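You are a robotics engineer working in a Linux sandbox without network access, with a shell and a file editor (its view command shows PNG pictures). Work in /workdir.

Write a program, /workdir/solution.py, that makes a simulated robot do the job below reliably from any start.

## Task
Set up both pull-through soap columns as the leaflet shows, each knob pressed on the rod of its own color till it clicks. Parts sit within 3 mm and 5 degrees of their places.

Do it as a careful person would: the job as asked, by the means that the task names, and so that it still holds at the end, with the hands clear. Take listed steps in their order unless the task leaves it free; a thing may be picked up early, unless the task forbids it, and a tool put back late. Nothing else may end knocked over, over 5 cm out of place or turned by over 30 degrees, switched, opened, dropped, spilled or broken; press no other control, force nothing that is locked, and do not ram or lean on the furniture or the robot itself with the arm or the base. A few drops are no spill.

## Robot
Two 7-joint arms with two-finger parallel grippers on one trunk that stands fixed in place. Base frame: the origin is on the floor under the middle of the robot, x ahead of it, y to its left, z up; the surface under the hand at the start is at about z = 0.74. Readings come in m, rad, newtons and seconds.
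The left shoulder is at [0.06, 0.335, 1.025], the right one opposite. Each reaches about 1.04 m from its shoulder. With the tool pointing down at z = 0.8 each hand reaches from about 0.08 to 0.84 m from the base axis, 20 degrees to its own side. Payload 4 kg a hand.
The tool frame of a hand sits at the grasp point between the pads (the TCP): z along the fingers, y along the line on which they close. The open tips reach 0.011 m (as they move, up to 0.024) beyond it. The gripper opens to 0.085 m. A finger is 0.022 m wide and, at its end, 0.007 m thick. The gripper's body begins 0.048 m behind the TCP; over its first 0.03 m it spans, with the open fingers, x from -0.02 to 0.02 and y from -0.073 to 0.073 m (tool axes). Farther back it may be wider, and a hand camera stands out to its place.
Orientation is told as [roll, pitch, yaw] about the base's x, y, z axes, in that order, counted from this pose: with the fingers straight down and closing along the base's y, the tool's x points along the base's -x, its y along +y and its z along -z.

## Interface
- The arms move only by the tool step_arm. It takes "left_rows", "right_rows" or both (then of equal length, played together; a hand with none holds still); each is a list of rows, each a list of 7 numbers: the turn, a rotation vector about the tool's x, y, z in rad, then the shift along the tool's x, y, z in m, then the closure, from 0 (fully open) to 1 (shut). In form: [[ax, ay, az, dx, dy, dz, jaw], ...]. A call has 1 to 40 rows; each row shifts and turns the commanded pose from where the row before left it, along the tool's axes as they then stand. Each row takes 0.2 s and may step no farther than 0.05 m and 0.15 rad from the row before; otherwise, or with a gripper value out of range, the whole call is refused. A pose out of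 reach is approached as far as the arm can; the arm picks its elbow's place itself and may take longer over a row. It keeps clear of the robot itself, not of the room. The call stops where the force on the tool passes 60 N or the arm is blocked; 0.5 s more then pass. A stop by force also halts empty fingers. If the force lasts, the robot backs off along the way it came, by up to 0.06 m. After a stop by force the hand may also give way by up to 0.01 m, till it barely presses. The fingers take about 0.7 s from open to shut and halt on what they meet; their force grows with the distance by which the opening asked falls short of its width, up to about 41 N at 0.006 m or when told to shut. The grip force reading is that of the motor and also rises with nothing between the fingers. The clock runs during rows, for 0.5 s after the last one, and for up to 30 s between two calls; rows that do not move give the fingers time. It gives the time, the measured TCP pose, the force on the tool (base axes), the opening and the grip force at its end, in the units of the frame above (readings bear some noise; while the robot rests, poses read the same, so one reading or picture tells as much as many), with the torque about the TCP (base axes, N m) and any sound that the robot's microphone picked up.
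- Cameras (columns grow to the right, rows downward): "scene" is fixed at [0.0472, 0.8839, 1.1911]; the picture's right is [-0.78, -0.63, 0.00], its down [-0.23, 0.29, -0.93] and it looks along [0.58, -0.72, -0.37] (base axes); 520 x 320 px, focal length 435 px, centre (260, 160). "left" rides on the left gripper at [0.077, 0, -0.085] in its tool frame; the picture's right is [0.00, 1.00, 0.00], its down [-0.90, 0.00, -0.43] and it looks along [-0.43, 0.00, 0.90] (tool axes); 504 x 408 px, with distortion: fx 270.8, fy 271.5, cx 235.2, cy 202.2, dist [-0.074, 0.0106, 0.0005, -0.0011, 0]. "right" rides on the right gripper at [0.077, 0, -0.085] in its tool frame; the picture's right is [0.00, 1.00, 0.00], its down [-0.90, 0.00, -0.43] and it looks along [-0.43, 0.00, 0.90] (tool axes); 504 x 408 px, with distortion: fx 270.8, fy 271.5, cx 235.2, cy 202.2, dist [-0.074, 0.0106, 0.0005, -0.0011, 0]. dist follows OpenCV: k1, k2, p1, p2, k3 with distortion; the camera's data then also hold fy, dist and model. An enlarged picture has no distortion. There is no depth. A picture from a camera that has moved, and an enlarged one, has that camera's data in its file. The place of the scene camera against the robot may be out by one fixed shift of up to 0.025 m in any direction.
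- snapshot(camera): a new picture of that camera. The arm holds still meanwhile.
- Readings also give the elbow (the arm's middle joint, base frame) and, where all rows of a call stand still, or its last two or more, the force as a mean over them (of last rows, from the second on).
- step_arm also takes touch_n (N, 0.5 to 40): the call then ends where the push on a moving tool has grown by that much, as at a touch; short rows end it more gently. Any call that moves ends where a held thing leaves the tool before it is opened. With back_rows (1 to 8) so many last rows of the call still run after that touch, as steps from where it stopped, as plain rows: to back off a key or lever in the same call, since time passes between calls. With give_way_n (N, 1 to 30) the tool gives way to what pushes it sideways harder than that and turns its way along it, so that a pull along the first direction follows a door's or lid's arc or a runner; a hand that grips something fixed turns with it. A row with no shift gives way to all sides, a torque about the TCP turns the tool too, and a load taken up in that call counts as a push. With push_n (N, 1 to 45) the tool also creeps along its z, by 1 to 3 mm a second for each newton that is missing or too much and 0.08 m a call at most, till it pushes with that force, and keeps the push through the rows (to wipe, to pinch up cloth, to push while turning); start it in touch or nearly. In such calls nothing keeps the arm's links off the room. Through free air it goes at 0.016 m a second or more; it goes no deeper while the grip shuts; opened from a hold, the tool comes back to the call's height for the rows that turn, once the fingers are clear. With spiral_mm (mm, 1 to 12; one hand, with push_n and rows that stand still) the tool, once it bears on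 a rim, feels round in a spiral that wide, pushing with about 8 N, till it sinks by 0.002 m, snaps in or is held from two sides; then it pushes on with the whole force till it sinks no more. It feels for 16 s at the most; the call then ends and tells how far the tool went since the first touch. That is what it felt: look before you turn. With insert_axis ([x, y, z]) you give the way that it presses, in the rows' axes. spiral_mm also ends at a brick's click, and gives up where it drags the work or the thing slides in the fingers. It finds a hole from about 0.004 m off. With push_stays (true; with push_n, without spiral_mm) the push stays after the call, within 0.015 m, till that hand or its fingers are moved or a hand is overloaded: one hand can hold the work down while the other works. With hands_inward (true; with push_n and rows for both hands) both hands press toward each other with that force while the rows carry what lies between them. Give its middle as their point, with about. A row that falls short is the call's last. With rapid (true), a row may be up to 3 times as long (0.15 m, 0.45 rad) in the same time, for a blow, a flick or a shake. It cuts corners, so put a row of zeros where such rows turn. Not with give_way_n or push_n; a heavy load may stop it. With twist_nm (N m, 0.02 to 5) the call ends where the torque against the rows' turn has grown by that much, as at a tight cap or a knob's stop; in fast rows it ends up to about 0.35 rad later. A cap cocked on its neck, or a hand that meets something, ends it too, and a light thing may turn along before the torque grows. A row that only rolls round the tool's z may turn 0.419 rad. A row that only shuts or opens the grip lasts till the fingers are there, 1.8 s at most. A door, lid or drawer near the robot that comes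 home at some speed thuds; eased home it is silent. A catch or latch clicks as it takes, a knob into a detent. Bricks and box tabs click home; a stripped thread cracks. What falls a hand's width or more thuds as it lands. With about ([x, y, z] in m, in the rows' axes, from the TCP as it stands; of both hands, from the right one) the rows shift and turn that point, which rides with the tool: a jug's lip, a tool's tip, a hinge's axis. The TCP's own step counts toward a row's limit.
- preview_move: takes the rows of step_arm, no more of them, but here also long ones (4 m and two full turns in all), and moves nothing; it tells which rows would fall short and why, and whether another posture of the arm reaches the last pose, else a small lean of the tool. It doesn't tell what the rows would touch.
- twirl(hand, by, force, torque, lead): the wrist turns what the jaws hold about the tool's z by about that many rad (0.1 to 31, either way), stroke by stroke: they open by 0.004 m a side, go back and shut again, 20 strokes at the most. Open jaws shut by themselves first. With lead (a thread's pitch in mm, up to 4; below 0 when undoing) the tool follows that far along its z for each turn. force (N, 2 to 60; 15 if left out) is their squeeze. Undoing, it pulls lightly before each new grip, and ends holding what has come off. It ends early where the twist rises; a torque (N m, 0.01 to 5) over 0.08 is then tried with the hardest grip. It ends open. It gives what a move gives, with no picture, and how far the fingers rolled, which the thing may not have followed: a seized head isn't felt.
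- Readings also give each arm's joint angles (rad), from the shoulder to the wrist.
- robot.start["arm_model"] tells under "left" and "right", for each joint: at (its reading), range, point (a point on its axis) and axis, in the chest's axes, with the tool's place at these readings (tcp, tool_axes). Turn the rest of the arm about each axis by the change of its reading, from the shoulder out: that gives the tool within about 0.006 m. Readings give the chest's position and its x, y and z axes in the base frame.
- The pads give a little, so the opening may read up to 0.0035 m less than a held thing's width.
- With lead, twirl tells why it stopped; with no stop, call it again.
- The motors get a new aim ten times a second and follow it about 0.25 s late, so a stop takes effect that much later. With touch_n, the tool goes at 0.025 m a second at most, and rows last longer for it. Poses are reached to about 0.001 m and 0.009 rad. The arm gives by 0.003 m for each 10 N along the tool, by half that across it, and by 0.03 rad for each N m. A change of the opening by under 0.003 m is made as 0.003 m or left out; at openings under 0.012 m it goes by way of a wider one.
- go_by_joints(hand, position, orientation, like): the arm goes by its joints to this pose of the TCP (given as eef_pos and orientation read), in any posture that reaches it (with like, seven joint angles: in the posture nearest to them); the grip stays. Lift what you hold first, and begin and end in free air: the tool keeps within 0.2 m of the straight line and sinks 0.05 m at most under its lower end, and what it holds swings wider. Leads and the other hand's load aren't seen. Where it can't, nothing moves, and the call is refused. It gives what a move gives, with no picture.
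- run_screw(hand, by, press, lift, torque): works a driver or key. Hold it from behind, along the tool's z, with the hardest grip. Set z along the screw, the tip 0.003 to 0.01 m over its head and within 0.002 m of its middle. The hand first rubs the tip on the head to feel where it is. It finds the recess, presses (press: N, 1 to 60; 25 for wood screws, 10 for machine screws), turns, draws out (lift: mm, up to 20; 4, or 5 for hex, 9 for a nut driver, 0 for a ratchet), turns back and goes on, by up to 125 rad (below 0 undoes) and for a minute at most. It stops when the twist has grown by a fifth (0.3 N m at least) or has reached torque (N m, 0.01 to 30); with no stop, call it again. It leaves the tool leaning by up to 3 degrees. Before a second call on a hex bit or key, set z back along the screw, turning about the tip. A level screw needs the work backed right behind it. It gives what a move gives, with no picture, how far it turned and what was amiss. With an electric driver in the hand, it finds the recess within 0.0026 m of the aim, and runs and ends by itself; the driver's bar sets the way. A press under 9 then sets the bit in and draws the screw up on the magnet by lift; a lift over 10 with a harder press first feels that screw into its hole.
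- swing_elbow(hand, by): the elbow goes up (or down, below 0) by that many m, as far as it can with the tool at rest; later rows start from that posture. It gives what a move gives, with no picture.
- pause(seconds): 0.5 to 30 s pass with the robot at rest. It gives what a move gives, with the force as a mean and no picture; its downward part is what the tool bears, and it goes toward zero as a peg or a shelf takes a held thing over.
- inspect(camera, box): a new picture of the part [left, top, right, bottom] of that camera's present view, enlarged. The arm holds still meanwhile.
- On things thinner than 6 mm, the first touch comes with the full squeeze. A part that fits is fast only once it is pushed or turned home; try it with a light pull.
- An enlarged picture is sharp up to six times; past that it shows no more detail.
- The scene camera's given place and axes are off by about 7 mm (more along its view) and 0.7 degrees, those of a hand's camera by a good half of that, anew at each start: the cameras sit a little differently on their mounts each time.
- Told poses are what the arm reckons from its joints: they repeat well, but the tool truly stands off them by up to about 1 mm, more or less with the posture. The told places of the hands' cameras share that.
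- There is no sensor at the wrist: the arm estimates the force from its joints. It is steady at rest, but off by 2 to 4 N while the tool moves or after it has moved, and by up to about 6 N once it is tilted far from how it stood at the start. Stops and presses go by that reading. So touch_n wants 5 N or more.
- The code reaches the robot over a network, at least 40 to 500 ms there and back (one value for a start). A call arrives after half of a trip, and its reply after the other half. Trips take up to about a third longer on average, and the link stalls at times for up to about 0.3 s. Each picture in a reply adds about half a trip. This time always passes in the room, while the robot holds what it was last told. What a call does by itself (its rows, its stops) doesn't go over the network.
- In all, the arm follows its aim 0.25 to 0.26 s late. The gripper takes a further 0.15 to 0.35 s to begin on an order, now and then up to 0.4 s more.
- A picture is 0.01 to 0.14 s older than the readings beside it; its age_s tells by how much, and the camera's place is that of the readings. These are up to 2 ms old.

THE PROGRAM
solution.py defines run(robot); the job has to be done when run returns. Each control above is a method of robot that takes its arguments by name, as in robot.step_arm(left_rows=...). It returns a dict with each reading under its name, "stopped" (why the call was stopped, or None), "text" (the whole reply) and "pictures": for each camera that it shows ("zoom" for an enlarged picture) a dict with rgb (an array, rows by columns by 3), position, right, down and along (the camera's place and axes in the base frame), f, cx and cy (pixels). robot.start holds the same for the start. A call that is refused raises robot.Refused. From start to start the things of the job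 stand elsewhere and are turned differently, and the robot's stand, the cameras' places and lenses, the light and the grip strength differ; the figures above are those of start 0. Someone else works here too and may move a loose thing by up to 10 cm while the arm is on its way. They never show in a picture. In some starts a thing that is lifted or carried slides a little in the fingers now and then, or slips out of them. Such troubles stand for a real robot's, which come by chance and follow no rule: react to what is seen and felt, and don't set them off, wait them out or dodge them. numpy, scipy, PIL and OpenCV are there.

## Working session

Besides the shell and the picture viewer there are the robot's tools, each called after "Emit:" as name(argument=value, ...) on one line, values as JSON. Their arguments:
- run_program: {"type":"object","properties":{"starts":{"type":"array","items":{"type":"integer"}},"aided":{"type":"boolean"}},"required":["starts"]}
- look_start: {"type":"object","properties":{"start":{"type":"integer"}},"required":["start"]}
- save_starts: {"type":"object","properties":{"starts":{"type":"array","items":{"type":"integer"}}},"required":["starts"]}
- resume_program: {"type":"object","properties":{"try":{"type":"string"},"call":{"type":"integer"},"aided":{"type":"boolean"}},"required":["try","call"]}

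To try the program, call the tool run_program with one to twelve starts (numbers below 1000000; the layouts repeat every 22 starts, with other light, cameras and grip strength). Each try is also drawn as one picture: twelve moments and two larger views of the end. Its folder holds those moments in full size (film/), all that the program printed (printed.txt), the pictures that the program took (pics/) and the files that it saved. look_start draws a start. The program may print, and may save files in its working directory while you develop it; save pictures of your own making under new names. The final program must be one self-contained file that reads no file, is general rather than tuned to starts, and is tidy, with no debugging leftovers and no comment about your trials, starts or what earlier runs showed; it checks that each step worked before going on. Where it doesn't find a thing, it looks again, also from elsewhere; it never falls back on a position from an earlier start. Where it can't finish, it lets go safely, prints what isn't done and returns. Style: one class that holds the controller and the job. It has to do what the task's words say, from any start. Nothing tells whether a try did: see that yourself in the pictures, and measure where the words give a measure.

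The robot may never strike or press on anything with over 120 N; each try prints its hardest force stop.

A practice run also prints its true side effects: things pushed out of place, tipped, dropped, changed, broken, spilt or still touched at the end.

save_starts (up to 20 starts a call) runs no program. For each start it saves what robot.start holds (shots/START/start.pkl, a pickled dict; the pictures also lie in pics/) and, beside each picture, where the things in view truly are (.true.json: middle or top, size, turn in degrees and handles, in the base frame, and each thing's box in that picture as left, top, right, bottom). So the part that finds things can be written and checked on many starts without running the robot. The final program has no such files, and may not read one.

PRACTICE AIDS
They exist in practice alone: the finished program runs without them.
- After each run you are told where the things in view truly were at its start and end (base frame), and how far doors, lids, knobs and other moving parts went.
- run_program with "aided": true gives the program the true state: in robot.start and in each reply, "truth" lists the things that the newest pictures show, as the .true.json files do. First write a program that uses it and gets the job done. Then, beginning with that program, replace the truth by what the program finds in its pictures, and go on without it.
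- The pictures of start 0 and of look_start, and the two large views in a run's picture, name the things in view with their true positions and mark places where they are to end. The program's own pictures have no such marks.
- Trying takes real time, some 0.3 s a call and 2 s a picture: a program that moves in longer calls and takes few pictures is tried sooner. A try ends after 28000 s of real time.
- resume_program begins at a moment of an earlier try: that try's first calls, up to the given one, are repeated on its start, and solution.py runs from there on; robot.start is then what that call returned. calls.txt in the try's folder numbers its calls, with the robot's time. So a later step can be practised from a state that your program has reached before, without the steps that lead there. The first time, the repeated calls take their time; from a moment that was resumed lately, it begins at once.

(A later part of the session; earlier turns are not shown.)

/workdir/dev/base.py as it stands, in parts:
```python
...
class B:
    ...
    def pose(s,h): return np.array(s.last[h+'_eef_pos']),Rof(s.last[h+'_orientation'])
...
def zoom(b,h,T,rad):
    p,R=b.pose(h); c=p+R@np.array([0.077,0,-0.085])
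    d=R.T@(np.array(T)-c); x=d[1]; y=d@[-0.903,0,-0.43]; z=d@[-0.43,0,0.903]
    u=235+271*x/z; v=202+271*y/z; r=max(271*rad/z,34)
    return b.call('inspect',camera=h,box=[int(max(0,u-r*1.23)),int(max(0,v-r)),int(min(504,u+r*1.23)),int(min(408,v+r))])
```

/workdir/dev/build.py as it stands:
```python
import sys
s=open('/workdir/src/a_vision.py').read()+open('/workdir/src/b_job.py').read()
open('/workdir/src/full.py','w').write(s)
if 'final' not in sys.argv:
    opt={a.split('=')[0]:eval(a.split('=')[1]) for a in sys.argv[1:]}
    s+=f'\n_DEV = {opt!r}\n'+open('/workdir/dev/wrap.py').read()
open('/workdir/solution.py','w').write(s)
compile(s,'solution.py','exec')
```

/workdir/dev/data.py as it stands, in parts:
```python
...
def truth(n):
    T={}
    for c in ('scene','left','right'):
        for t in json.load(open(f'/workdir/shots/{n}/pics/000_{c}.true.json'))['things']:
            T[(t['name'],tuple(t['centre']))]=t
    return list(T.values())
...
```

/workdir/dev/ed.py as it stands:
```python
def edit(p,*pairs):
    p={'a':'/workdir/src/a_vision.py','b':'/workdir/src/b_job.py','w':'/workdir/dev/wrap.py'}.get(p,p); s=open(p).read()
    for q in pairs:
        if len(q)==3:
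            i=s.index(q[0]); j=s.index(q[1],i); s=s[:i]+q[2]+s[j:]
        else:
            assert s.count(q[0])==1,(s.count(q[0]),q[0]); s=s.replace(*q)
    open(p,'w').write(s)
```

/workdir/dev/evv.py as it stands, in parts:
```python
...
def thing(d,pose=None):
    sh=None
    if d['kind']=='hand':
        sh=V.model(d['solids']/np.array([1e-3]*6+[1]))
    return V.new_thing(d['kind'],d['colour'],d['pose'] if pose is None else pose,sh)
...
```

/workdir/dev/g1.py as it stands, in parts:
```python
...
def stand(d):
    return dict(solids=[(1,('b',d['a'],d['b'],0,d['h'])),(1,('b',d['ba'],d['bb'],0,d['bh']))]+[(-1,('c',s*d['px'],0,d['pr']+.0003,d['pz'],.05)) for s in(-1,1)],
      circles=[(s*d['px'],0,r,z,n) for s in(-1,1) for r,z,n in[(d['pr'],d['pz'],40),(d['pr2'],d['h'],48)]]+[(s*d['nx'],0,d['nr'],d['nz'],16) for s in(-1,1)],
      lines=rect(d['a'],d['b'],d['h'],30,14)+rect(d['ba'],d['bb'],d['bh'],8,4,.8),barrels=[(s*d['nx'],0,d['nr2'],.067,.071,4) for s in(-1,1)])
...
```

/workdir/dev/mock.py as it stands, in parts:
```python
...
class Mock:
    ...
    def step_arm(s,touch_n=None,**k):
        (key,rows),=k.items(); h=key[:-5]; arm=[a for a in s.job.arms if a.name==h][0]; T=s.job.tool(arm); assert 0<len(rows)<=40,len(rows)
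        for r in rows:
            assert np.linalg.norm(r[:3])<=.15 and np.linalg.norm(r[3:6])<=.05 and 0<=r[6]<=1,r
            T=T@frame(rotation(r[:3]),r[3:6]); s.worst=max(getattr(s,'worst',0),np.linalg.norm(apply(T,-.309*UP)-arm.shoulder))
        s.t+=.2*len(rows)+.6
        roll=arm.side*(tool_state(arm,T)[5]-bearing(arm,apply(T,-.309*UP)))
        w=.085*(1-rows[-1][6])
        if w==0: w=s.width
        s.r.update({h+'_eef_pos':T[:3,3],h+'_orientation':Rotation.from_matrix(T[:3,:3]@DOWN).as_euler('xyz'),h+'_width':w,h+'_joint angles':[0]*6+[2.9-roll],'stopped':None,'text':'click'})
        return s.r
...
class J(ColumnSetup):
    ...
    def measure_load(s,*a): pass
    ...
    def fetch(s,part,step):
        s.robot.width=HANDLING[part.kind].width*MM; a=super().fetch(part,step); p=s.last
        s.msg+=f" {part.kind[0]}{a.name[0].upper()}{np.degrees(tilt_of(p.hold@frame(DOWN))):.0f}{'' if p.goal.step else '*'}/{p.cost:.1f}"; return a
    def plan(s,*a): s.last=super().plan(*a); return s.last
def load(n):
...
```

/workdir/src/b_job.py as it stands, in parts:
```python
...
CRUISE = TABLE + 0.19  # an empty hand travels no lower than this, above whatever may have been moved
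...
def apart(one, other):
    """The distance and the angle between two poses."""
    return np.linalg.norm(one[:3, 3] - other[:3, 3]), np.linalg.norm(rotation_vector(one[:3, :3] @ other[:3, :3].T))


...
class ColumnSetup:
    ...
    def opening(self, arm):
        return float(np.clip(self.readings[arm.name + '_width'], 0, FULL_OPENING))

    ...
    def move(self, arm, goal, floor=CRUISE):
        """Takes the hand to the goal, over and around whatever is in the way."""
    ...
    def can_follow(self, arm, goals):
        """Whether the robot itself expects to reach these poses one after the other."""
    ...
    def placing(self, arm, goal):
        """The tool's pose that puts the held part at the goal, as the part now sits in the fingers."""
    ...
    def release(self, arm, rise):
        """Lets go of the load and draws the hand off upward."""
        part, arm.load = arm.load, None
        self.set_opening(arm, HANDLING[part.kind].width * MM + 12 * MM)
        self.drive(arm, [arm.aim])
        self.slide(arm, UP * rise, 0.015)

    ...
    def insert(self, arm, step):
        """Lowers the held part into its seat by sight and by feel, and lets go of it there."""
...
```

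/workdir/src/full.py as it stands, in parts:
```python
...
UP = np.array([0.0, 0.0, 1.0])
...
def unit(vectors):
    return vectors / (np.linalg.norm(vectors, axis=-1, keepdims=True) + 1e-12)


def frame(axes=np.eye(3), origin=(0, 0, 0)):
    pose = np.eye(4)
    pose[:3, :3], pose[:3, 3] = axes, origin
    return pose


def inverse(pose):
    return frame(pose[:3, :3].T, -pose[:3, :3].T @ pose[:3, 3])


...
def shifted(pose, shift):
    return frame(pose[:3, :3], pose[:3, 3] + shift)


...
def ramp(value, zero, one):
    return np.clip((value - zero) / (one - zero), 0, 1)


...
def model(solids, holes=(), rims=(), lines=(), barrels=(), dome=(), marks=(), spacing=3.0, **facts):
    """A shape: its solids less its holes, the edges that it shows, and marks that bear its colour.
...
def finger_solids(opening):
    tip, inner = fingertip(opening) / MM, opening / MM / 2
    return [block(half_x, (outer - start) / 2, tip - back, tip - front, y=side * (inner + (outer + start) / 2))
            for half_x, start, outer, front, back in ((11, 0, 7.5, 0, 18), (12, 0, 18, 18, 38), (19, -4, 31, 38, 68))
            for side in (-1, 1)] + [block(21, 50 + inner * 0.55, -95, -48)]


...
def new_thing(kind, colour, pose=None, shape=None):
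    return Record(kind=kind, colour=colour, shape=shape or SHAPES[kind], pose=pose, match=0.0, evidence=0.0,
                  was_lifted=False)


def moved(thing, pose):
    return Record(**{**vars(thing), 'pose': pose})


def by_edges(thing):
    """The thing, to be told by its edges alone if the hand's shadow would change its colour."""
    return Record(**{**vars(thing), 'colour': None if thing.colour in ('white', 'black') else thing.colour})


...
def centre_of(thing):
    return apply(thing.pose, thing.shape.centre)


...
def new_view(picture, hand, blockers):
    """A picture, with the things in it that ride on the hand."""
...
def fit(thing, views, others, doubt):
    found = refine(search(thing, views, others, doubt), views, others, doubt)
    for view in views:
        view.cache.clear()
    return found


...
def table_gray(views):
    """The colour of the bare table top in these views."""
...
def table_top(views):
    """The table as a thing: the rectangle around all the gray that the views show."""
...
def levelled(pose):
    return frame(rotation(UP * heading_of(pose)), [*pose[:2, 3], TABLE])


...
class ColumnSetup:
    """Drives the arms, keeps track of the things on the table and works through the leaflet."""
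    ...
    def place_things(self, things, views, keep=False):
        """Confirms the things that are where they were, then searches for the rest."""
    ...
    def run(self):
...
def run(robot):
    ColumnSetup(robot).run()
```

```bash
cd /workdir && cat > /tmp/e.py <<'E'
import sys; sys.path.insert(0,'/workdir/dev')
from ed import edit
edit('b',
('''    """How near the pose brings the arm to its limits: 0 is easy and 1 is out of reach."""''',
 '''    """How near the pose brings the arm to its limits, or the wrist to turning over: 0 is easy and 1 is out of reach."""'''),
('''    bend = np.arccos(np.clip((np.cos(slope) * unit(wrist * [1, 1, 0]) + np.sin(slope) * UP) @ pose[:3, 2], -1, 1))
    return max(ramp(distance, 0.68, 0.727), ramp(distance, 0.30, 0.255), ramp(bend, 1.8, 2.0))
''','''    along, above = ((np.cos(angle) * unit(wrist * [1, 1, 0]) + np.sin(angle) * UP) @ pose[:3, 2] for angle in (slope, slope + np.pi / 2))
    return max(ramp(distance, 0.68, 0.727), ramp(distance, 0.30, 0.255), ramp(along, -0.23, -0.42), 0.85 * ramp(above, -0.15, 0.25))
'''),
('''        openings = [self.opening(arm)] + ([] if arm.load''','''        if self.is_twisted(arm) and not self.can_follow(arm, [goal]):
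            self.untwist(arm)
        openings = [self.opening(arm)] + ([] if arm.load'''),
('''    def untwist(self, arm):''','''    def is_twisted(self, arm):
        """Whether the wrist is nearly straight or has turned over."""
        return self.readings[arm.name + '_joint angles'][5] < 0.2

    def untwist(self, arm):'''),
('if arm.aim[2, 3] > CRUISE + 0.06:','if arm.aim[2, 3] > CRUISE + 0.03:'),
('''        self.move(arm, shifted(self.placing(arm, goal), UP * goal.rise))
        self.measure_load(arm)
        place = self.placing(arm, goal)
        self.move(arm, shifted(place, UP * 0.012))
''','''        place, hold = self.placing(arm, goal), arm.hold
        self.move(arm, shifted(place, UP * goal.rise))
        self.measure_load(arm)
        if apart(hold, arm.hold)[1] > 0.1:
            place = self.placing(arm, goal)
        place = shifted(place, (goal.pose - place @ inverse(arm.hold))[:3, 3])
        self.move(arm, shifted(place, UP * 0.012))
'''),
('''        arm.load.pose = goal.pose
        self.release(arm, 0.06)
''','''        arm.load.pose = goal.pose
        self.release(arm, 0.06)
        if self.is_twisted(arm):
            self.untwist(arm)
'''),
('''        found = fit(moved(self.stand, levelled(self.stand.pose)), [view], others, (0.003, 0.001, 0.002, 0.02))
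''','''        found = fit(moved(by_edges(self.stand), levelled(self.stand.pose)), [view], others, (0.003, 0.001, 0.002, 0.02))
'''),
)
edit('a',
('''if the hand's shadow would change its colour."""
    return Record(**{**vars(thing), 'colour': None if thing.colour in ('white', 'black') else thing.colour})''',
 '''if shade or sheen would change its colour."""
    return Record(**{**vars(thing), 'colour': None if thing.colour in ('white', 'black', 'brown') else thing.colour})'''),
('ramp(warm, 0.17, 0.24) * ramp(warm, 0.55, 0.42) * ramp(yellow, 0.15, 0.25)','ramp(warm, 0.16, 0.23) * ramp(warm, 0.55, 0.42) * ramp(yellow, 0.1, 0.19)'),
)
E
python /tmp/e.py && sed -i "s/h+'_joint angles':\[0\]\*6+\[2.9-roll\]/h+'_joint angles':[0]*5+[1,2.9-roll]/" dev/mock.py && sed -i "s/{'' if p.goal.step else '\*'}/{'' if p.goal.step else '*%s r%.1f s%.2f'%(p.place[:2,3].round(2),roll_of(a,p.place),strain(a,p.place))}/" dev/mock.py && python dev/build.py && (OMP_NUM_THREADS=1 python dev/mock.py 15 16 0 1 2 3 4 5 6 7 8 & OMP_NUM_THREADS=1 python dev/mock.py 9 10 11 12 13 14 17 18 19 20 21; wait); cat dev/s2.py | head -50
```

```text
Both columns are set up.
9 cR0/0.0 cL0/0.2 yL0/0.6 tL0/0.2 tR0/0.0 rR0/0.0 rL0/0.8 gL12/0.7 gR0/0.0 kR0/0.7 Tr0/0 kR0/0.6 Tr0/0 sim 309 cpu 10 reach 0.718
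Both columns are set up.
15 cR0/0.0 cL0/0.0 yL12/0.8 tL0/0.1 tR0/0.0 rR0/0.0 rL0/0.4 gL0/0.3 gR0/0.3 kR0/0.7 Tr0/0 kR66*[ 0.54 -0.28] r1.2 s0.00/2.4 kR12/1.4 Tr12/0 sim 334 cpu 11 reach 0.709
Both columns are set up.
10 cR0/0.0 cL0/0.1 yL0/0.7 tL0/0.1 tR0/0.0 rR0/0.0 rL0/0.8 gL0/0.3 gR0/0.0 kR0/0.7 Tr0/0 kR0/1.2 Tr0/0 sim 313 cpu 9 reach 0.717
Both columns are set up.
16 cR12/0.8 cL0/0.0 yL12/1.5 tL0/0.0 tR12/0.8 rR12/0.8 rL0/0.0 gL0/0.0 gR12/0.8 kR12/1.4 Tr12/0 kR90*[0.46 0.  ] r1.5 s0.00/1.0 kR58*[ 0.47 -0.11] r1.0 s0.00/1.2 kR0/0.6 Tr0/0 sim 357 cpu 16 reach 0.690
Both columns are set up.
11 cR0/0.0 cL0/0.3 yL0/0.8 tL0/0.0 tR0/0.0 rR0/0.0 rL0/0.0 gL0/0.1 gR0/0.0 kR0/0.6 Tr0/0 kR0/0.7 Tr0/0 sim 306 cpu 10 reach 0.715
Both columns are set up.
0 cR0/0.1 cL0/0.0 yL0/0.7 tL0/0.0 tR0/0.0 rR0/0.3 rL0/0.1 gL0/0.0 gR0/0.0 kR0/0.6 Tr0/0 kR12/1.5 Tr12/0 sim 304 cpu 10 reach 0.703
Both columns are set up.
12 cR0/0.1 cL0/0.6 yL0/0.0 tL0/0.2 tR0/0.0 rR0/0.0 rL0/0.0 gL0/0.5 gR0/0.1 kR0/1.2 Tr0/0 kR12/1.3 Tr0/12 sim 305 cpu 10 reach 0.707
Both columns are set up.
1 cR0/0.0 cL0/0.0 yL0/0.7 tL0/0.0 tR0/0.1 rR0/0.0 rL0/0.1 gL12/0.7 gR0/0.1 kR0/0.7 Tr0/0 kR0/0.7 Tr0/0 sim 316 cpu 11 reach 0.677
Both columns are set up.
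13 cR0/0.0 cL0/0.0 yL0/0.1 tL0/0.0 tR0/0.0 rR0/0.0 rL0/0.0 gL22/1.2 gR0/1.2 kR0/0.6 Tr0/0 kR0/0.8 Tr0/0 sim 311 cpu 11 reach 0.704
Both columns are set up.
2 cR0/0.1 cL0/0.2 yL0/0.0 tL0/0.0 tR0/0.1 rR0/0.1 rL0/0.0 gL0/0.0 gR0/0.0 kR12/1.4 Tr0/12 kR0/1.1 Tr0/0 sim 306 cpu 11 reach 0.681
Both columns are set up.
14 cR0/0.1 cL12/0.8 yL0/0.1 tL0/0.0 tR0/0.0 rR0/0.0 rL0/0.0 gL0/0.0 gR0/0.0 kR0/0.7 Tr0/0 kR0/0.7 Tr0/0 sim 305 cpu 10 reach 0.688
Both columns are set up.
3 cR0/0.5 cL0/0.1 yL0/0.8 tL0/0.0 tR0/0.2 rR12/0.8 rL0/0.0 gL0/0.0 gR0/0.2 kR0/0.9 Tr0/0 kR0/0.7 Tr0/0 sim 310 cpu 10 reach 0.710
Both columns are set up.
17 cR0/0.6 cR0/0.6 yL0/0.7 tL0/0.0 tR0/0.0 rR0/0.0 rL0/0.0 gL0/0.2 gR0/0.0 kR0/0.6 Tr0/0 kR0/0.7 Tr0/0 sim 311 cpu 10 reach 0.693
Both columns are set up.
4 cR12/0.8 cL0/0.0 yL0/0.1 tL0/0.1 tR0/0.0 rR0/0.0 rL0/0.0 gL0/0.1 gR0/0.0 kR0/0.7 Tr0/0 kR0/0.7 Tr0/0 sim 311 cpu 10 reach 0.679
Both columns are set up.
18 cR0/0.5 cL0/0.3 yL0/0.6 tL0/0.1 tR0/0.3 rR12/0.8 rL0/0.0 gL22/1.3 gR0/0.3 kR0/0.4 Tr0/0 kR0/0.6 Tr0/0 sim 307 cpu 11 reach 0.717
Both columns are set up.
5 cR0/0.0 cL0/0.0 yL0/0.8 tL0/0.1 tR0/0.0 rR0/0.0 rL0/0.1 gL12/1.7 gR0/0.1 kR0/0.7 Tr0/0 kR0/0.8 Tr0/0 sim 311 cpu 11 reach 0.697
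Both columns are set up.
19 cL0/0.5 cL0/0.1 yL0/0.1 tL0/0.0 tR0/0.0 rR0/0.1 rL0/0.0 gR0/1.7 gR0/0.0 kR0/0.7 Tr0/0 kR0/0.1 Tr0/0 sim 319 cpu 11 reach 0.700
Both columns are set up.
6 cR0/0.1 cL0/0.0 yL0/0.7 tL0/0.0 tR0/0.2 rL0/0.5 rL0/0.0 gL0/0.0 gR0/0.2 kR0/0.8 Tr0/0 kR12/1.5 Tr12/30 sim 304 cpu 10 reach 0.710
Both columns are set up.
20 cR0/0.0 cL0/0.0 yL0/0.7 tL0/0.0 tR0/0.0 rR0/0.0 rL0/0.0 gL12/0.9 gR12/0.7 kL0/1.2 Tl0/0 kR0/0.7 Tr0/0 sim 319 cpu 11 reach 0.678
Both columns are set up.
7 cR0/0.1 cL12/1.0 yL0/0.8 tL0/0.0 tR0/0.0 rR0/0.0 rL0/0.0 gL0/0.1 gR0/0.3 kR0/0.6 Tr0/0 kR0/0.6 Tr0/0 sim 311 cpu 11 reach 0.683
Both columns are set up.
21 cR0/0.0 cL0/0.1 yL0/0.7 tL0/0.0 tL0/0.6 rR0/0.0 rL0/0.1 gL12/1.9 gR0/0.3 kR0/0.7 Tr0/0 kR0/0.6 Tr0/0 sim 314 cpu 11 reach 0.654
Both columns are set up.
8 cR0/0.4 cL0/0.0 yL0/0.7 tL0/0.0 tR0/0.0 rR0/0.0 rL0/0.1 gL0/0.2 gR0/0.1 kR0/0.6 Tr0/0 kR22/1.9 Tr0/22 sim 311 cpu 10 reach 0.691
"""re-run the search of the first survey from recorded pictures; prints only deviations from the truth"""
import glob,re,sys,json,time,numpy as np
sys.path[:0]=['/workdir/src','/workdir/dev']
from full import *
from data import truth
def go(run):
    n=int(run.split('start')[1]); T=truth(n%22); log=open(f'/workdir/runs/{run}/log.txt').read()
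    mounts={m[0]:frame(rotation(np.array(m[2].split(),float)*MM),np.array(m[1].split(),float)*MM) for m in re.findall(r'calibrate (left|right) \[(.*?)\] \[(.*?)\]',log)}
    st=re.findall(r'calibrate left \[.*?\] \[.*?\] (\[.*?\]) t\S+ h(\S+)',log)[0]
    fs=sorted(glob.glob(f'/workdir/runs/{run}/pics/*zoom.json'),key=lambda s:int(s.split('/')[-1].split('_')[0]))[:24]
    CAM=frame(Rotation.from_matrix(np.array([[0,1,0],[-.903,0,-.43],[-.43,0,.903]]).T).as_matrix(),[.077,0,-.085]); views=[]
    for i,f in enumerate(fs):
        p=json.load(open(f)); p['rgb']=cv2.imread(f[:-4]+'png')[...,::-1].copy(); h='left' if i<12 else 'right'
        v=new_view(p,h,[]); v.blockers=[new_thing('hand',None,v.told@inverse(CAM),model(finger_solids(.085)))]; v.camera=v.told@mounts[h]; views.append(v)
    for part in (views[:12],views[12:]):
        g=table_gray(part)
        for v in part: v.gray=g
    import pickle
    class R: start=pickle.load(open(f'/workdir/shots/{n%22}/start.pkl','rb'))
    j=ColumnSetup(R); j.table=table_top(views); j.stand.pose=frame(rotation(UP*np.radians(float(st[1]))),np.array(eval(st[0]))*MM)
    t0=time.time(); j.place_things(j.things,views,keep=True); msg=''
    for t in j.things[2:]:
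        if t.pose is None: msg+=f' {t.kind}:NONE'; continue
        if t.kind=='ring': continue
        c=[q for q in T if t.kind in q['name'] and (t.kind=='board' or 'board' not in q['name']) and not(t.kind=='rod' and 'guide' in q['name']) and (t.kind not in('rod','knob') or t.colour in q['name'])]
        if not c: continue
        q=min(c,key=lambda q:np.linalg.norm(q['centre']-centre_of(t))); d=np.linalg.norm(q['centre']-centre_of(t))*1e3; a=np.degrees(tilt_of(t.pose))
        if d>10 or abs(a-q['tilt'])>25 or t.match<0.45: msg+=f" {t.kind}:m{t.match:.2f} d{d:.0f} t{a:.0f}/{q['tilt']}"
    print(run,msg or 'ok',flush=True)
if __name__=='__main__':
    for r in sys.argv[1:]: go(r.split('/')[-1])
```

```bash
cd /workdir && sed -i 's/ramp(warm, 0.16, 0.23) \* ramp(warm, 0.55/ramp(warm, 0.17, 0.24) * ramp(warm, 0.55/' src/a_vision.py && python dev/build.py && cat > dev/s4.py <<'E'
"""first finding of leaflet and stand with uncalibrated cameras"""
import glob,re,sys,json,time,numpy as np,pickle
sys.path[:0]=['/workdir/src','/workdir/dev']
from full import *
from data import truth
def go(run):
    n=int(run.split('start')[1]); T=truth(n%22)
    fs=sorted(glob.glob(f'/workdir/runs/{run}/pics/*zoom.json'),key=lambda s:int(s.split('/')[-1].split('_')[0]))[:24]
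    CAM=frame(Rotation.from_matrix(np.array([[0,1,0],[-.903,0,-.43],[-.43,0,.903]]).T).as_matrix(),[.077,0,-.085]); views=[]
    for i,f in enumerate(fs):
        p=json.load(open(f)); p['rgb']=cv2.imread(f[:-4]+'png')[...,::-1].copy(); h='left' if i<12 else 'right'
        v=new_view(p,h,[]); v.blockers=[new_thing('hand',None,v.told@inverse(CAM),model(finger_solids(.085)))]; views.append(v)
    for part in (views[:12],views[12:]):
        g=table_gray(part)
        for v in part: v.gray=g
    class R: start=pickle.load(open(f'/workdir/shots/{n%22}/start.pkl','rb'))
    j=ColumnSetup(R); j.table=table_top(views)
    j.place_things([j.leaflet,j.stand],views,keep=True)
    q=[q for q in T if 'stand' in q['name']][0]
    print(n,'NONE' if j.stand.pose is None else f"m{j.stand.match:.2f} d{np.linalg.norm((q['centre']-centre_of(j.stand))[:2])*1e3:.0f}",end='; ',flush=True)
for r in sys.argv[1:]: go(r.split('/')[-1])
E
(OMP_NUM_THREADS=1 python dev/s4.py runs/021_* runs/022_*  & OMP_NUM_THREADS=1 python dev/s4.py runs/024_* runs/020_*; wait)
```

```text
56 m0.74 d2; 42 m0.69 d4; 57 m0.75 d4; 43 m0.59 d8; 58 m0.59 d5; 44 m0.71 d6; 59 m0.77 d4; 45 m0.61 d4; 60 m0.76 d3; 46 m0.65 d5; 61 m0.70 d0; 47 m0.65 d4; 62 m0.71 d4; 48 m0.71 d1; 63 m0.60 d3; 49 m0.63 d2; 50 m0.79 d2; 34 m0.78 d5; 51 m0.83 d3; 35 m0.57 d4; 52 m0.62 d3; 36 m0.60 d7; 53 m0.76 d3; 37 m0.78 d4; 54 m0.80 d4; 38 m0.72 d3; 55 m0.71 d7; 39 m0.64 d2; 40 m0.79 d4; 41 m0.61 d3; 
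```

Emit:
run_program(starts=[59,37,38,60,56,15,16], aided=true)

```text
start 59: the program ran to its end; ended at 668 s after 427 calls; force stops 0; side effects: none; picture: runs/027_start59/film.png
truly, at the start (base frame, m): column stand middle [0.584, 0.021, 0.777], turned -164.0 degrees; double ring yoke middle [0.716, 0.34, 0.75], turned 6.0 degrees; end cup middle [0.415, 0.292, 0.756], turned 3.0 degrees; column tube middle [0.554, 0.422, 0.79], turned 97.0 degrees; pink disc rod middle [0.62, 0.195, 0.809], turned 71.0 degrees; spoked rod guide middle [0.399, 0.392, 0.753], turned 40.0 degrees; end cup middle [0.447, -0.156, 0.756], turned -129.0 degrees; column tube middle [0.669, -0.189, 0.791], turned -124.0 degrees; teal disc rod middle [0.575, -0.252, 0.809], turned -88.0 degrees; spoked rod guide middle [0.413, -0.258, 0.753], turned 41.0 degrees; pink knob middle [0.687, -0.387, 0.752], turned -22.0 degrees; teal knob middle [0.631, -0.284, 0.757], turned 180.0 degrees; right column parts board middle [0.568, -0.23, 0.746], turned -101.0 degrees; left column parts board middle [0.552, 0.301, 0.746], turned -88.0 degrees
truly, at the end (base frame, m): column stand middle [0.584, 0.021, 0.777], turned -164.0 degrees; double ring yoke middle [0.584, 0.021, 0.81], turned 16.0 degrees; end cup middle [0.646, 0.038, 0.767], turned -13.0 degrees; column tube middle [0.646, 0.038, 0.806], turned 97.0 degrees; pink disc rod middle [0.645, 0.039, 0.824], turned 71.0 degrees; spoked rod guide middle [0.646, 0.039, 0.852], turned 39.0 degrees; end cup middle [0.523, 0.004, 0.767], turned -114.0 degrees; column tube middle [0.523, 0.004, 0.806], turned -117.0 degrees; teal disc rod middle [0.523, 0.004, 0.824], turned -85.0 degrees; spoked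 rod guide middle [0.523, 0.004, 0.852], turned 42.0 degrees; pink knob middle [0.645, 0.039, 0.888], turned 92.0 degrees; teal knob middle [0.523, 0.004, 0.888], turned -179.0 degrees; left column parts board middle [0.552, 0.301, 0.746], turned -88.0 degrees
Mishap: the rod stuck 91 mm above its seat.
Both columns are set up.

start 37: the program ran to its end; ended at 676 s after 429 calls; force stops 0; side effects: none; picture: runs/027_start37/film.png
truly, at the start (base frame, m): column stand middle [0.584, 0.021, 0.777], turned -164.0 degrees; double ring yoke middle [0.716, 0.34, 0.75], turned 6.0 degrees; end cup middle [0.415, 0.292, 0.756], turned 3.0 degrees; column tube middle [0.554, 0.422, 0.79], turned 97.0 degrees; pink disc rod middle [0.62, 0.195, 0.809], turned 71.0 degrees; spoked rod guide middle [0.399, 0.392, 0.753], turned 40.0 degrees; end cup middle [0.447, -0.156, 0.756], turned -129.0 degrees; column tube middle [0.669, -0.189, 0.791], turned -124.0 degrees; teal disc rod middle [0.575, -0.252, 0.809], turned -88.0 degrees; spoked rod guide middle [0.413, -0.258, 0.753], turned 41.0 degrees; pink knob middle [0.687, -0.387, 0.752], turned -22.0 degrees; teal knob middle [0.631, -0.284, 0.757], turned 180.0 degrees; left column parts board middle [0.552, 0.301, 0.746], turned -88.0 degrees; right column parts board middle [0.568, -0.23, 0.746], turned -101.0 degrees
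truly, at the end (base frame, m): column stand middle [0.584, 0.021, 0.777], turned -164.0 degrees; double ring yoke middle [0.584, 0.022, 0.81], turned 15.0 degrees; end cup middle [0.646, 0.039, 0.767], turned 3.0 degrees; column tube middle [0.646, 0.039, 0.806], turned 97.0 degrees; pink disc rod middle [0.646, 0.039, 0.824], turned 71.0 degrees; spoked rod guide middle [0.646, 0.039, 0.852], turned 39.0 degrees; end cup middle [0.523, 0.004, 0.767], turned -114.0 degrees; column tube middle [0.523, 0.005, 0.806], turned -124.0 degrees; teal disc rod middle [0.523, 0.005, 0.824], turned -87.0 degrees; spoked rod guide middle [0.523, 0.004, 0.852], turned 42.0 degrees; pink knob middle [0.646, 0.039, 0.888], turned 98.0 degrees; teal knob middle [0.523, 0.005, 0.888], turned -177.0 degrees; left column parts board middle [0.552, 0.301, 0.746], turned -88.0 degrees
Mishap: the yoke slipped out of the left hand.
Both columns are set up.

start 38: the program ran to its end; ended at 628 s after 407 calls; force stops 0; side effects: none; picture: runs/027_start38/film.png
truly, at the start (base frame, m): column stand middle [0.648, -0.025, 0.777], turned 154.0 degrees; double ring yoke middle [0.726, 0.207, 0.75], turned -78.0 degrees; end cup middle [0.439, 0.263, 0.756], turned 73.0 degrees; column tube middle [0.589, 0.427, 0.791], turned 70.0 degrees; pink disc rod middle [0.682, 0.396, 0.809], turned 35.0 degrees; spoked rod guide middle [0.434, 0.42, 0.753], turned 169.0 degrees; end cup middle [0.504, -0.241, 0.756], turned 88.0 degrees; column tube middle [0.68, -0.362, 0.791], turned -67.0 degrees; teal disc rod middle [0.64, -0.263, 0.809], turned -131.0 degrees; spoked rod guide middle [0.462, -0.374, 0.753], turned 41.0 degrees; pink knob middle [0.539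, -0.144, 0.752], turned 156.0 degrees; teal knob middle [0.566, -0.286, 0.757], turned 162.0 degrees; right column parts board middle [0.595, -0.282, 0.746], turned -97.0 degrees; left column parts board middle [0.576, 0.324, 0.746], turned -92.0 degrees
truly, at the end (base frame, m): column stand middle [0.648, -0.025, 0.777], turned 154.0 degrees; double ring yoke middle [0.648, -0.025, 0.81], turned -26.0 degrees; end cup middle [0.591, 0.003, 0.767], turned 72.0 degrees; column tube middle [0.591, 0.003, 0.806], turned 71.0 degrees; pink disc rod middle [0.591, 0.003, 0.824], turned 35.0 degrees; spoked rod guide middle [0.591, 0.002, 0.852], turned 169.0 degrees; end cup middle [0.706, -0.053, 0.767], turned 88.0 degrees; column tube middle [0.706, -0.053, 0.806], turned -38.0 degrees; teal disc rod middle [0.706, -0.053, 0.824], turned -131.0 degrees; spoked rod guide middle [0.706, -0.053, 0.852], turned 71.0 degrees; pink knob middle [0.591, 0.002, 0.888], turned -138.0 degrees; teal knob middle [0.706, -0.053, 0.888], turned 177.0 degrees; left column parts board middle [0.576, 0.324, 0.746], turned -92.0 degrees; right column parts board middle [0.595, -0.282, 0.746], turned -97.0 degrees
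Both columns are set up.

start 60: the program ran to its end; ended at 1258 s after 660 calls; force stops 0; side effects: none; picture: runs/027_start60/film.png
truly, at the start (base frame, m): column stand middle [0.648, -0.025, 0.777], turned 154.0 degrees; double ring yoke middle [0.726, 0.207, 0.75], turned -78.0 degrees; end cup middle [0.439, 0.263, 0.756], turned 73.0 degrees; column tube middle [0.589, 0.427, 0.791], turned 70.0 degrees; pink disc rod middle [0.682, 0.396, 0.809], turned 35.0 degrees; spoked rod guide middle [0.434, 0.42, 0.753], turned 169.0 degrees; end cup middle [0.504, -0.241, 0.756], turned 88.0 degrees; column tube middle [0.68, -0.362, 0.791], turned -67.0 degrees; teal disc rod middle [0.64, -0.263, 0.809], turned -131.0 degrees; spoked rod guide middle [0.462, -0.374, 0.753], turned 41.0 degrees; pink knob middle [0.539, -0.144, 0.752], turned 156.0 degrees; teal knob middle [0.566, -0.286, 0.757], turned 162.0 degrees; right column parts board middle [0.595, -0.282, 0.746], turned -97.0 degrees; left column parts board middle [0.576, 0.324, 0.746], turned -92.0 degrees
truly, at the end (base frame, m): column stand middle [0.648, -0.025, 0.777], turned 154.0 degrees; double ring yoke middle [0.648, -0.026, 0.81], turned -26.0 degrees; end cup middle [0.59, 0.003, 0.767], turned 72.0 degrees; column tube middle [0.81, 0.112, 0.766], turned 2.0 degrees; pink disc rod middle [0.682, 0.396, 0.809], turned 35.0 degrees; spoked rod guide middle [0.434, 0.42, 0.753], turned 169.0 degrees; end cup middle [0.705, -0.054, 0.767], turned 88.0 degrees; column tube middle [0.59, 0.003, 0.806], turned -71.0 degrees; teal disc rod middle [0.64, -0.263, 0.809], turned -131.0 degrees; spoked rod guide middle [0.462, -0.374, 0.753], turned 41.0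 degrees; pink knob middle [0.539, -0.144, 0.752], turned 156.0 degrees; teal knob middle [0.566, -0.286, 0.757], turned 162.0 degrees; left column parts board middle [0.576, 0.324, 0.746], turned -92.0 degrees; right column parts board middle [0.595, -0.282, 0.746], turned -97.0 degrees
Mishap: the tube slipped out of the left hand.
Mishap: no hand can take the tube from where it is.
Mishap: the tube was not found.
Mishap: the tube was not found.
Mishap: the tube was not found.
Mishap: the tube is no longer where it was.
Mishap: the tube is no longer where it was.
Mishap: the tube was not found.
Mishap: the tube was not found.
Mishap: the tube is no longer where it was.
Mishap: the tube was not found.
Mishap: the tube is no longer where it was.
Mishap: the tube was not found.
Mishap: the tube was not found.
Not done: tube, teal rod, pink rod, white guide, white guide, teal knob, pink knob.

start 56: the program ran to its end; ended at 1001 s after 542 calls; force stops 0; side effects: none; picture: runs/027_start56/film.png
truly, at the start (base frame, m): column stand middle [0.511, 0.105, 0.777], turned 106.0 degrees; double ring yoke middle [0.579, 0.5, 0.75], turned 82.0 degrees; end cup middle [0.324, 0.324, 0.756], turned 23.0 degrees; column tube middle [0.381, 0.51, 0.79], turned -24.0 degrees; pink disc rod middle [0.401, 0.377, 0.809], turned 147.0 degrees; spoked rod guide middle [0.306, 0.447, 0.753], turned -175.0 degrees; end cup middle [0.31, -0.052, 0.756], turned -120.0 degrees; column tube middle [0.478, -0.282, 0.791], turned -154.0 degrees; teal disc rod middle [0.486, -0.136, 0.809], turned 138.0 degrees; spoked rod guide middle [0.35, -0.229, 0.753], turned -5.0 degrees; pink knob middle [0.454, -0.052, 0.755], turned 17.0 degrees; teal knob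 middle [0.593, -0.172, 0.755], turned -63.0 degrees; right column parts board middle [0.43, -0.168, 0.746], turned -95.0 degrees; left column parts board middle [0.466, 0.4, 0.746], turned -82.0 degrees; column mould leaflet middle [0.83, 0.085, 0.873], turned -84.0 degrees
truly, at the end (base frame, m): column stand middle [0.511, 0.105, 0.777], turned 106.0 degrees; double ring yoke middle [0.511, 0.105, 0.81], turned 105.0 degrees; end cup middle [0.494, 0.167, 0.767], turned 23.0 degrees; column tube middle [0.494, 0.167, 0.806], turned -26.0 degrees; pink disc rod middle [0.493, 0.167, 0.824], turned 146.0 degrees; spoked rod guide middle [0.493, 0.167, 0.852], turned -176.0 degrees; end cup middle [0.529, 0.043, 0.767], turned -121.0 degrees; column tube middle [0.528, 0.044, 0.806], turned -14.0 degrees; teal disc rod middle [0.528, 0.044, 0.824], turned 135.0 degrees; spoked rod guide middle [0.528, 0.044, 0.852], turned -6.0 degrees; pink knob middle [0.493, 0.167, 0.888], turned 2.0 degrees; teal knob middle [0.528, 0.044, 0.888], turned -57.0 degrees; left column parts board middle [0.466, 0.4, 0.746], turned -82.0 degrees; thumb nut middle [0.518, -0.718, 0.746], turned -90.0 degrees; thumb nut middle [0.592, -0.718, 0.746], turned -90.0 degrees
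Mishap: the tube slipped out of the right hand.
Mishap: the tube was not found.
Mishap: the tube stuck 7 mm above its seat.
Both columns are set up.

start 15: the program ran to its end; ended at 728 s after 493 calls; force stops 0; side effects: none; picture: runs/027_start15/film.png
truly, at the start (base frame, m): column stand middle [0.584, 0.021, 0.777], turned -164.0 degrees; double ring yoke middle [0.716, 0.34, 0.75], turned 6.0 degrees; end cup middle [0.415, 0.292, 0.756], turned 3.0 degrees; column tube middle [0.554, 0.422, 0.79], turned 97.0 degrees; pink disc rod middle [0.62, 0.195, 0.809], turned 71.0 degrees; spoked rod guide middle [0.399, 0.392, 0.753], turned 40.0 degrees; end cup middle [0.447, -0.155, 0.756], turned -129.0 degrees; column tube middle [0.669, -0.189, 0.791], turned -124.0 degrees; teal disc rod middle [0.576, -0.252, 0.809], turned -88.0 degrees; spoked rod guide middle [0.413, -0.258, 0.753], turned 41.0 degrees; pink knob middle [0.687, -0.386, 0.752], turned -22.0 degrees; teal knob middle [0.632, -0.284, 0.757], turned -180.0 degrees; right column parts board middle [0.568, -0.229, 0.746], turned -101.0 degrees; left column parts board middle [0.552, 0.301, 0.746], turned -88.0 degrees
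truly, at the end (base frame, m): column stand middle [0.584, 0.021, 0.777], turned -164.0 degrees; double ring yoke middle [0.584, 0.021, 0.81], turned 17.0 degrees; end cup middle [0.645, 0.04, 0.767], turned -12.0 degrees; column tube middle [0.645, 0.04, 0.806], turned 95.0 degrees; pink disc rod middle [0.646, 0.04, 0.824], turned 71.0 degrees; spoked rod guide middle [0.645, 0.04, 0.852], turned 37.0 degrees; end cup middle [0.523, 0.003, 0.767], turned -113.0 degrees; column tube middle [0.523, 0.003, 0.806], turned -124.0 degrees; teal disc rod middle [0.522, 0.004, 0.824], turned -88.0 degrees; spoked rod guide middle [0.522, 0.003, 0.852], turned 41.0 degrees; pink knob middle [0.646, 0.04, 0.888], turned 99.0 degrees; teal knob middle [0.522, 0.004, 0.888], turned -115.0 degrees; left column parts board middle [0.552, 0.301, 0.746], turned -88.0 degrees
Mishap: the knob slipped out of the right hand.
Both columns are set up.

start 16: the program ran to its end; ended at 670 s after 437 calls; force stops 0; side effects: none; picture: runs/027_start16/film.png
truly, at the start (base frame, m): column stand middle [0.648, -0.025, 0.777], turned 154.0 degrees; double ring yoke middle [0.726, 0.207, 0.75], turned -78.0 degrees; end cup middle [0.439, 0.263, 0.756], turned 73.0 degrees; column tube middle [0.589, 0.427, 0.791], turned 70.0 degrees; pink disc rod middle [0.682, 0.396, 0.809], turned 35.0 degrees; spoked rod guide middle [0.434, 0.42, 0.753], turned 169.0 degrees; end cup middle [0.504, -0.241, 0.756], turned 88.0 degrees; column tube middle [0.68, -0.362, 0.791], turned -67.0 degrees; teal disc rod middle [0.64, -0.263, 0.809], turned -131.0 degrees; spoked rod guide middle [0.462, -0.374, 0.753], turned 41.0 degrees; pink knob middle [0.539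, -0.144, 0.752], turned 156.0 degrees; teal knob middle [0.566, -0.286, 0.757], turned 162.0 degrees; right column parts board middle [0.595, -0.282, 0.746], turned -97.0 degrees; left column parts board middle [0.576, 0.324, 0.746], turned -92.0 degrees
truly, at the end (base frame, m): column stand middle [0.648, -0.025, 0.777], turned 154.0 degrees; double ring yoke middle [0.649, -0.025, 0.81], turned -26.0 degrees; end cup middle [0.591, 0.003, 0.767], turned 72.0 degrees; column tube middle [0.592, 0.002, 0.806], turned 71.0 degrees; pink disc rod middle [0.591, 0.003, 0.824], turned 35.0 degrees; spoked rod guide middle [0.591, 0.003, 0.852], turned 169.0 degrees; end cup middle [0.706, -0.054, 0.767], turned 89.0 degrees; column tube middle [0.706, -0.054, 0.806], turned -38.0 degrees; teal disc rod middle [0.706, -0.054, 0.824], turned -131.0 degrees; spoked rod guide middle [0.706, -0.054, 0.852], turned 71.0 degrees; pink knob middle [0.591, 0.003, 0.888], turned -136.0 degrees; teal knob middle [0.706, -0.054, 0.888], turned 178.0 degrees; left column parts board middle [0.576, 0.324, 0.746], turned -92.0 degrees; right column parts board middle [0.595, -0.282, 0.746], turned -97.0 degrees
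Both columns are set up.
```

View /workdir/runs/027_start60/film.png

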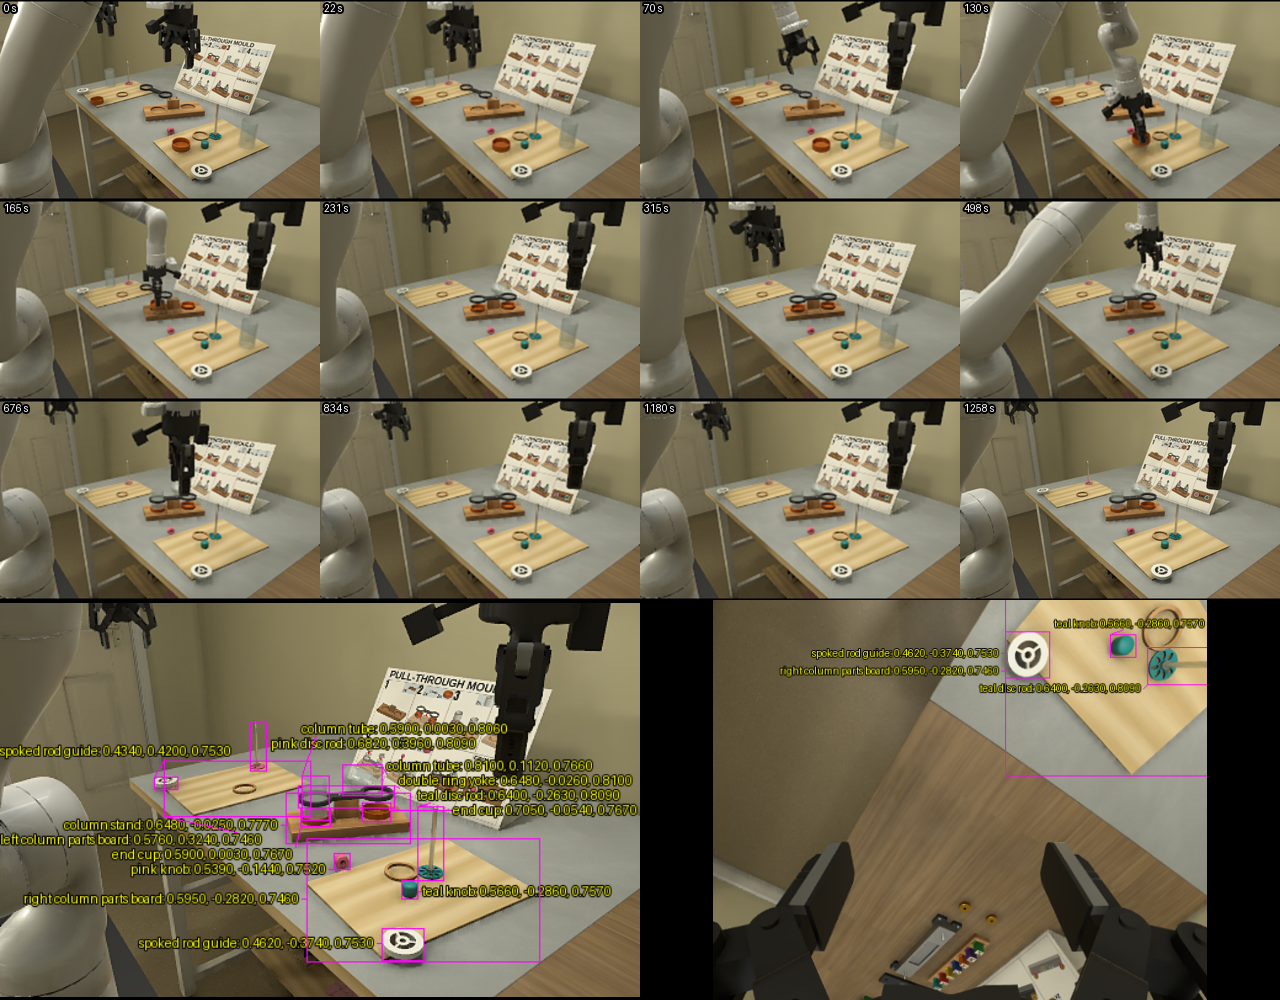

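```bash
cd /workdir; awk '/=== advance tube None 1/{f=1} f' runs/027_start60/log.txt | grep -E "TROUBLE|TRUTH|measure|plan |find |preview|^   tube|^   leaflet" | cut -c1-200 | head -50; echo ---; grep -B14 -A3 "TROUBLE" runs/027_start59/log.txt | cut -c1-220
```

```text
 198.5 plan tube left cost 0.02 lean 0 open 69 roll 2.5->3.2 seat [0.2s ev120]
 203.4 measure tube m0.75 [588.3, 426.5, 744.5] t0.3 h0.0 ERR [-1, 0, -1] tilt 0 [0.2s ev124]
 203.4 plan tube left cost 0.01 lean 0 open 69 roll 2.5->3.2 seat [0.1s ev124]
 205.4 measure tube m0.74 [588.2, 426.6, 745.3] t0.3 h0.1 ERR [-1, 0, -1] tilt 0 [0.2s ev128]
 205.4 plan tube left cost 0.00 lean 0 open 69 roll 2.5->3.2 seat [0.3s ev128]
 212.4   #145 l n21  [590.6, 130.0, 915.7] F [-2.2, 0.1, -0.2] w 9.6 j [0.5, 0.7, 0.3, 1.3, -0.2, 1.2, 0.3] stopped in row 15 (left hand): the held thing left the tool; the commanded pose is now the m
 217.8 TROUBLE RuntimeError('the tube slipped out of the left hand') 
 217.8   TRUTH column tube [0.81, 0.112, 0.766] 90
 246.9 find tube m0.73 [705.1, -50.3, 800.3] t32.1 h-2.5 [24.5s ev175]
   leaflet white m0.87 [946.0, -13.5, 742.5] t0.2 h7.2
   tube None m0.70 [679.3, -362.4, 746.3] t0.2 h0.2
   tube None m0.73 [705.1, -50.3, 800.3] t32.1 h-2.5 [33.9s ev183]
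 246.9 plan tube right cost 0.40 lean 0 open 69 roll 0.8->1.2 seat [0.2s ev183]
 280.8 measure tube m0.37 [656.4, -63.0, 779.3] t9.1 h2.3 ERR [-147, -178, 58] tilt 90 [0.7s ev190]
 280.8 find tube m0.39 [802.2, 60.8, 776.1] t93.5 h-89.3 [10.0s ev206]
 280.8 plan NONE [2.1s ev206]
 280.8 TROUBLE RuntimeError('no hand can take the tube from where it is') 
 322.8 find tube m0.40 [594.2, 4.6, 774.1] t19.9 h2.0 [26.1s ev254]
 359.1 find tube NONE [26.1s ev287]
   leaflet white m0.91 [947.1, -14.1, 742.0] t0.1 h7.0
   tube None m0.73 [679.4, -362.4, 746.2] t0.1 h0.2
   tube None m0.40 None [62.4s ev294]
 391.1 plan tube right cost 0.00 lean 0 open 69 roll 1.0->1.6 seat [0.2s ev294]
 394.1 measure tube m0.76 [679.3, -362.3, 745.7] t0.2 h0.1 ERR [-1, 0, 0] tilt 0 [0.2s ev299]
 394.1 plan tube right cost 0.00 lean 0 open 69 roll 1.0->1.6 seat [0.2s ev299]
 394.1   TRUTH column tube [0.604, -0.351, 0.791] 0
 396.1   TRUTH column tube [0.599, -0.351, 0.791] 0
 396.1 measure tube m0.00 [669.0, -356.6, 747.3] t0.1 h0.4 ERR [73, -7, 1] tilt 0 [0.6s ev308]
 396.1 find tube m0.75 [601.5, -350.8, 746.1] t0.6 h0.0 [0.8s ev315]
 396.1 plan tube right cost 0.03 lean 0 open 69 roll 1.0->1.6 seat [0.3s ev315]
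 400.1 measure tube m0.76 [595.3, -350.0, 745.7] t0.3 h-0.0 ERR [-1, 0, 0] tilt 0 [0.2s ev320]
 400.1 plan tube right cost 0.05 lean 0 open 69 roll 1.0->1.6 seat [0.7s ev320]
 402.8 measure tube m0.77 [595.3, -350.3, 745.9] t0.2 h-0.0 ERR [0, 0, 0] tilt 0 [0.2s ev325]
 402.8 plan tube right cost 0.02 lean 0 open 69 roll 1.0->1.6 seat [0.8s ev325]
 415.4 measure_load tube m0.69 in tool [0.4, -0.7, -87.1] t0.3 h-0.0 ERR [-1, 0, -1] tilt 0 [0.1s ev327]
 430.9   TRUTH column tube [0.59, 0.003, 0.806] 0
 434.1 TROUBLE RuntimeError('the tube was not found') 
 464.7 find tube m0.40 [711.9, -49.6, 774.2] t21.4 h-1.6 [24.6s ev388]
 498.3 find tube NONE [27.5s ev420]
   leaflet white m0.83 [946.8, -13.6, 741.7] t0.1 h7.1
   tube None m0.77 [589.8, 3.1, 761.1] t0.0 h153.4
   tube None m0.40 None [61.2s ev426]
 498.3 TROUBLE RuntimeError('the tube was not found') 
 555.5 find tube m0.50 [704.5, -55.4, 778.5] t25.2 h-3.0 [23.2s ev471]
 589.2 find tube NONE [27.0s ev503]
   leaflet white m0.84 [946.3, -13.3, 742.7] t0.1 h7.2
   tube None m0.77 [590.0, 2.7, 761.5] t0.0 h153.4
   tube None m0.50 None [59.0s ev509]
 589.2 TROUBLE RuntimeError('the tube was not found') 
 645.9 find tube m0.66 [692.0, -62.5, 830.1] t35.6 h-5.7 [23.0s ev554]
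---
 332.5   #203 r n2  [576.6, -251.9, 906.9] F [1.5, -0.1, 1.4] w 24.8 j [0.1, 0.6, -0.2, 1.4, 0.1, 1.1, 1.9]
 335.5   #204 r n10 {'touch_n': 8} [576.4, -251.8, 871.0] F [0.0, 0.0, 0.7] w 24.8 j [0.1, 0.7, -0.2, 1.5, 0.1, 1.0, 1.9]
 338.2   #205 r n1  [576.4, -251.8, 871.0] F [0.0, 0.0, 0.7] w 8.1 j [0.1, 0.7, -0.2, 1.5, 0.1, 1.0, 1.9]
 339.8   #206 r n3  [576.0, -251.9, 896.2] F [0.2, -0.2, 1.0] w 8.1 j [0.0, 0.6, -0.2, 1.5, 0.1, 1.0, 1.9]
 341.2   #207 r n15  [539.4, -21.0, 992.3] F [0.1, -0.6, -0.2] w 8.1 j [0.5, 0.7, -0.2, 1.1, 0.1, 1.4, 1.5]
 344.9   fit[187] locate_stand stand m0.84 rel [0.0, 0.2, -0.3] t0.0 h0.0
 344.9 measure_load rod m0.83 in tool [-0.1, 1.3, -124.0] t0.3 h-0.0 ERR [2, 1, 0] tilt 0 [0.1s ev189]
 344.9   fit[189] entries tube m0.82 rel [-63.7, 0.8, 21.4] t0.2 h-0.0
 344.9   #211 r n3  [521.9, 4.3, 990.7] F [0.1, -0.4, -0.5] w 8.1 j [0.5, 0.7, -0.2, 1.1, 0.1, 1.4, 1.4]
 347.8   #212 r n3  [522.4, 4.3, 980.5] F [-0.3, 0.8, -0.6] w 8.1 j [0.5, 0.7, -0.2, 1.1, 0.1, 1.4, 1.4]
 349.1   #213 r n32 {'touch_n': 8} [522.8, 5.9, 976.6] F [1.5, 0.5, 2.3] w 8.1 j [0.5, 0.7, -0.2, 1.1, 0.1, 1.4, 1.4] stopped in row 8 (right hand): the force on the tool changed by as much as was asked; the commanded po
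 351.5   #214 r n30 {'touch_n': 12} [522.3, 5.4, 976.5] F [1.1, -1.3, 2.0] w 8.1 j [0.5, 0.7, -0.2, 1.1, 0.1, 1.4, 1.4] stopped in row 7 (right hand): the force on the tool changed by as much as was asked; the commanded 
 353.7   #215 r n29 {'touch_n': 16} [522.3, 5.8, 975.9] F [2.7, 0.3, -0.7] w 8.1 j [0.5, 0.7, -0.2, 1.1, 0.1, 1.4, 1.4] stopped in row 6 (right hand): the force on the tool changed by as much as was asked; the commanded 
 355.7   #216 r n2  [521.3, 5.3, 991.0] F [0.2, 0.0, 0.8] w 8.1 j [0.5, 0.7, -0.2, 1.1, 0.1, 1.4, 1.4]
 356.9 TROUBLE RuntimeError('the rod stuck 91 mm above its seat') 
 356.9 === advance rod teal -1 real 691
 356.9   #217 r n3  [538.2, -21.1, 990.9] F [0.4, 0.3, -0.3] w 8.1 j [0.5, 0.7, -0.2, 1.1, 0.1, 1.4, 1.5]
 358.2   fit[190] locate_stand stand m0.84 rel [0.1, -0.3, -0.1] t0.0 h0.0
```

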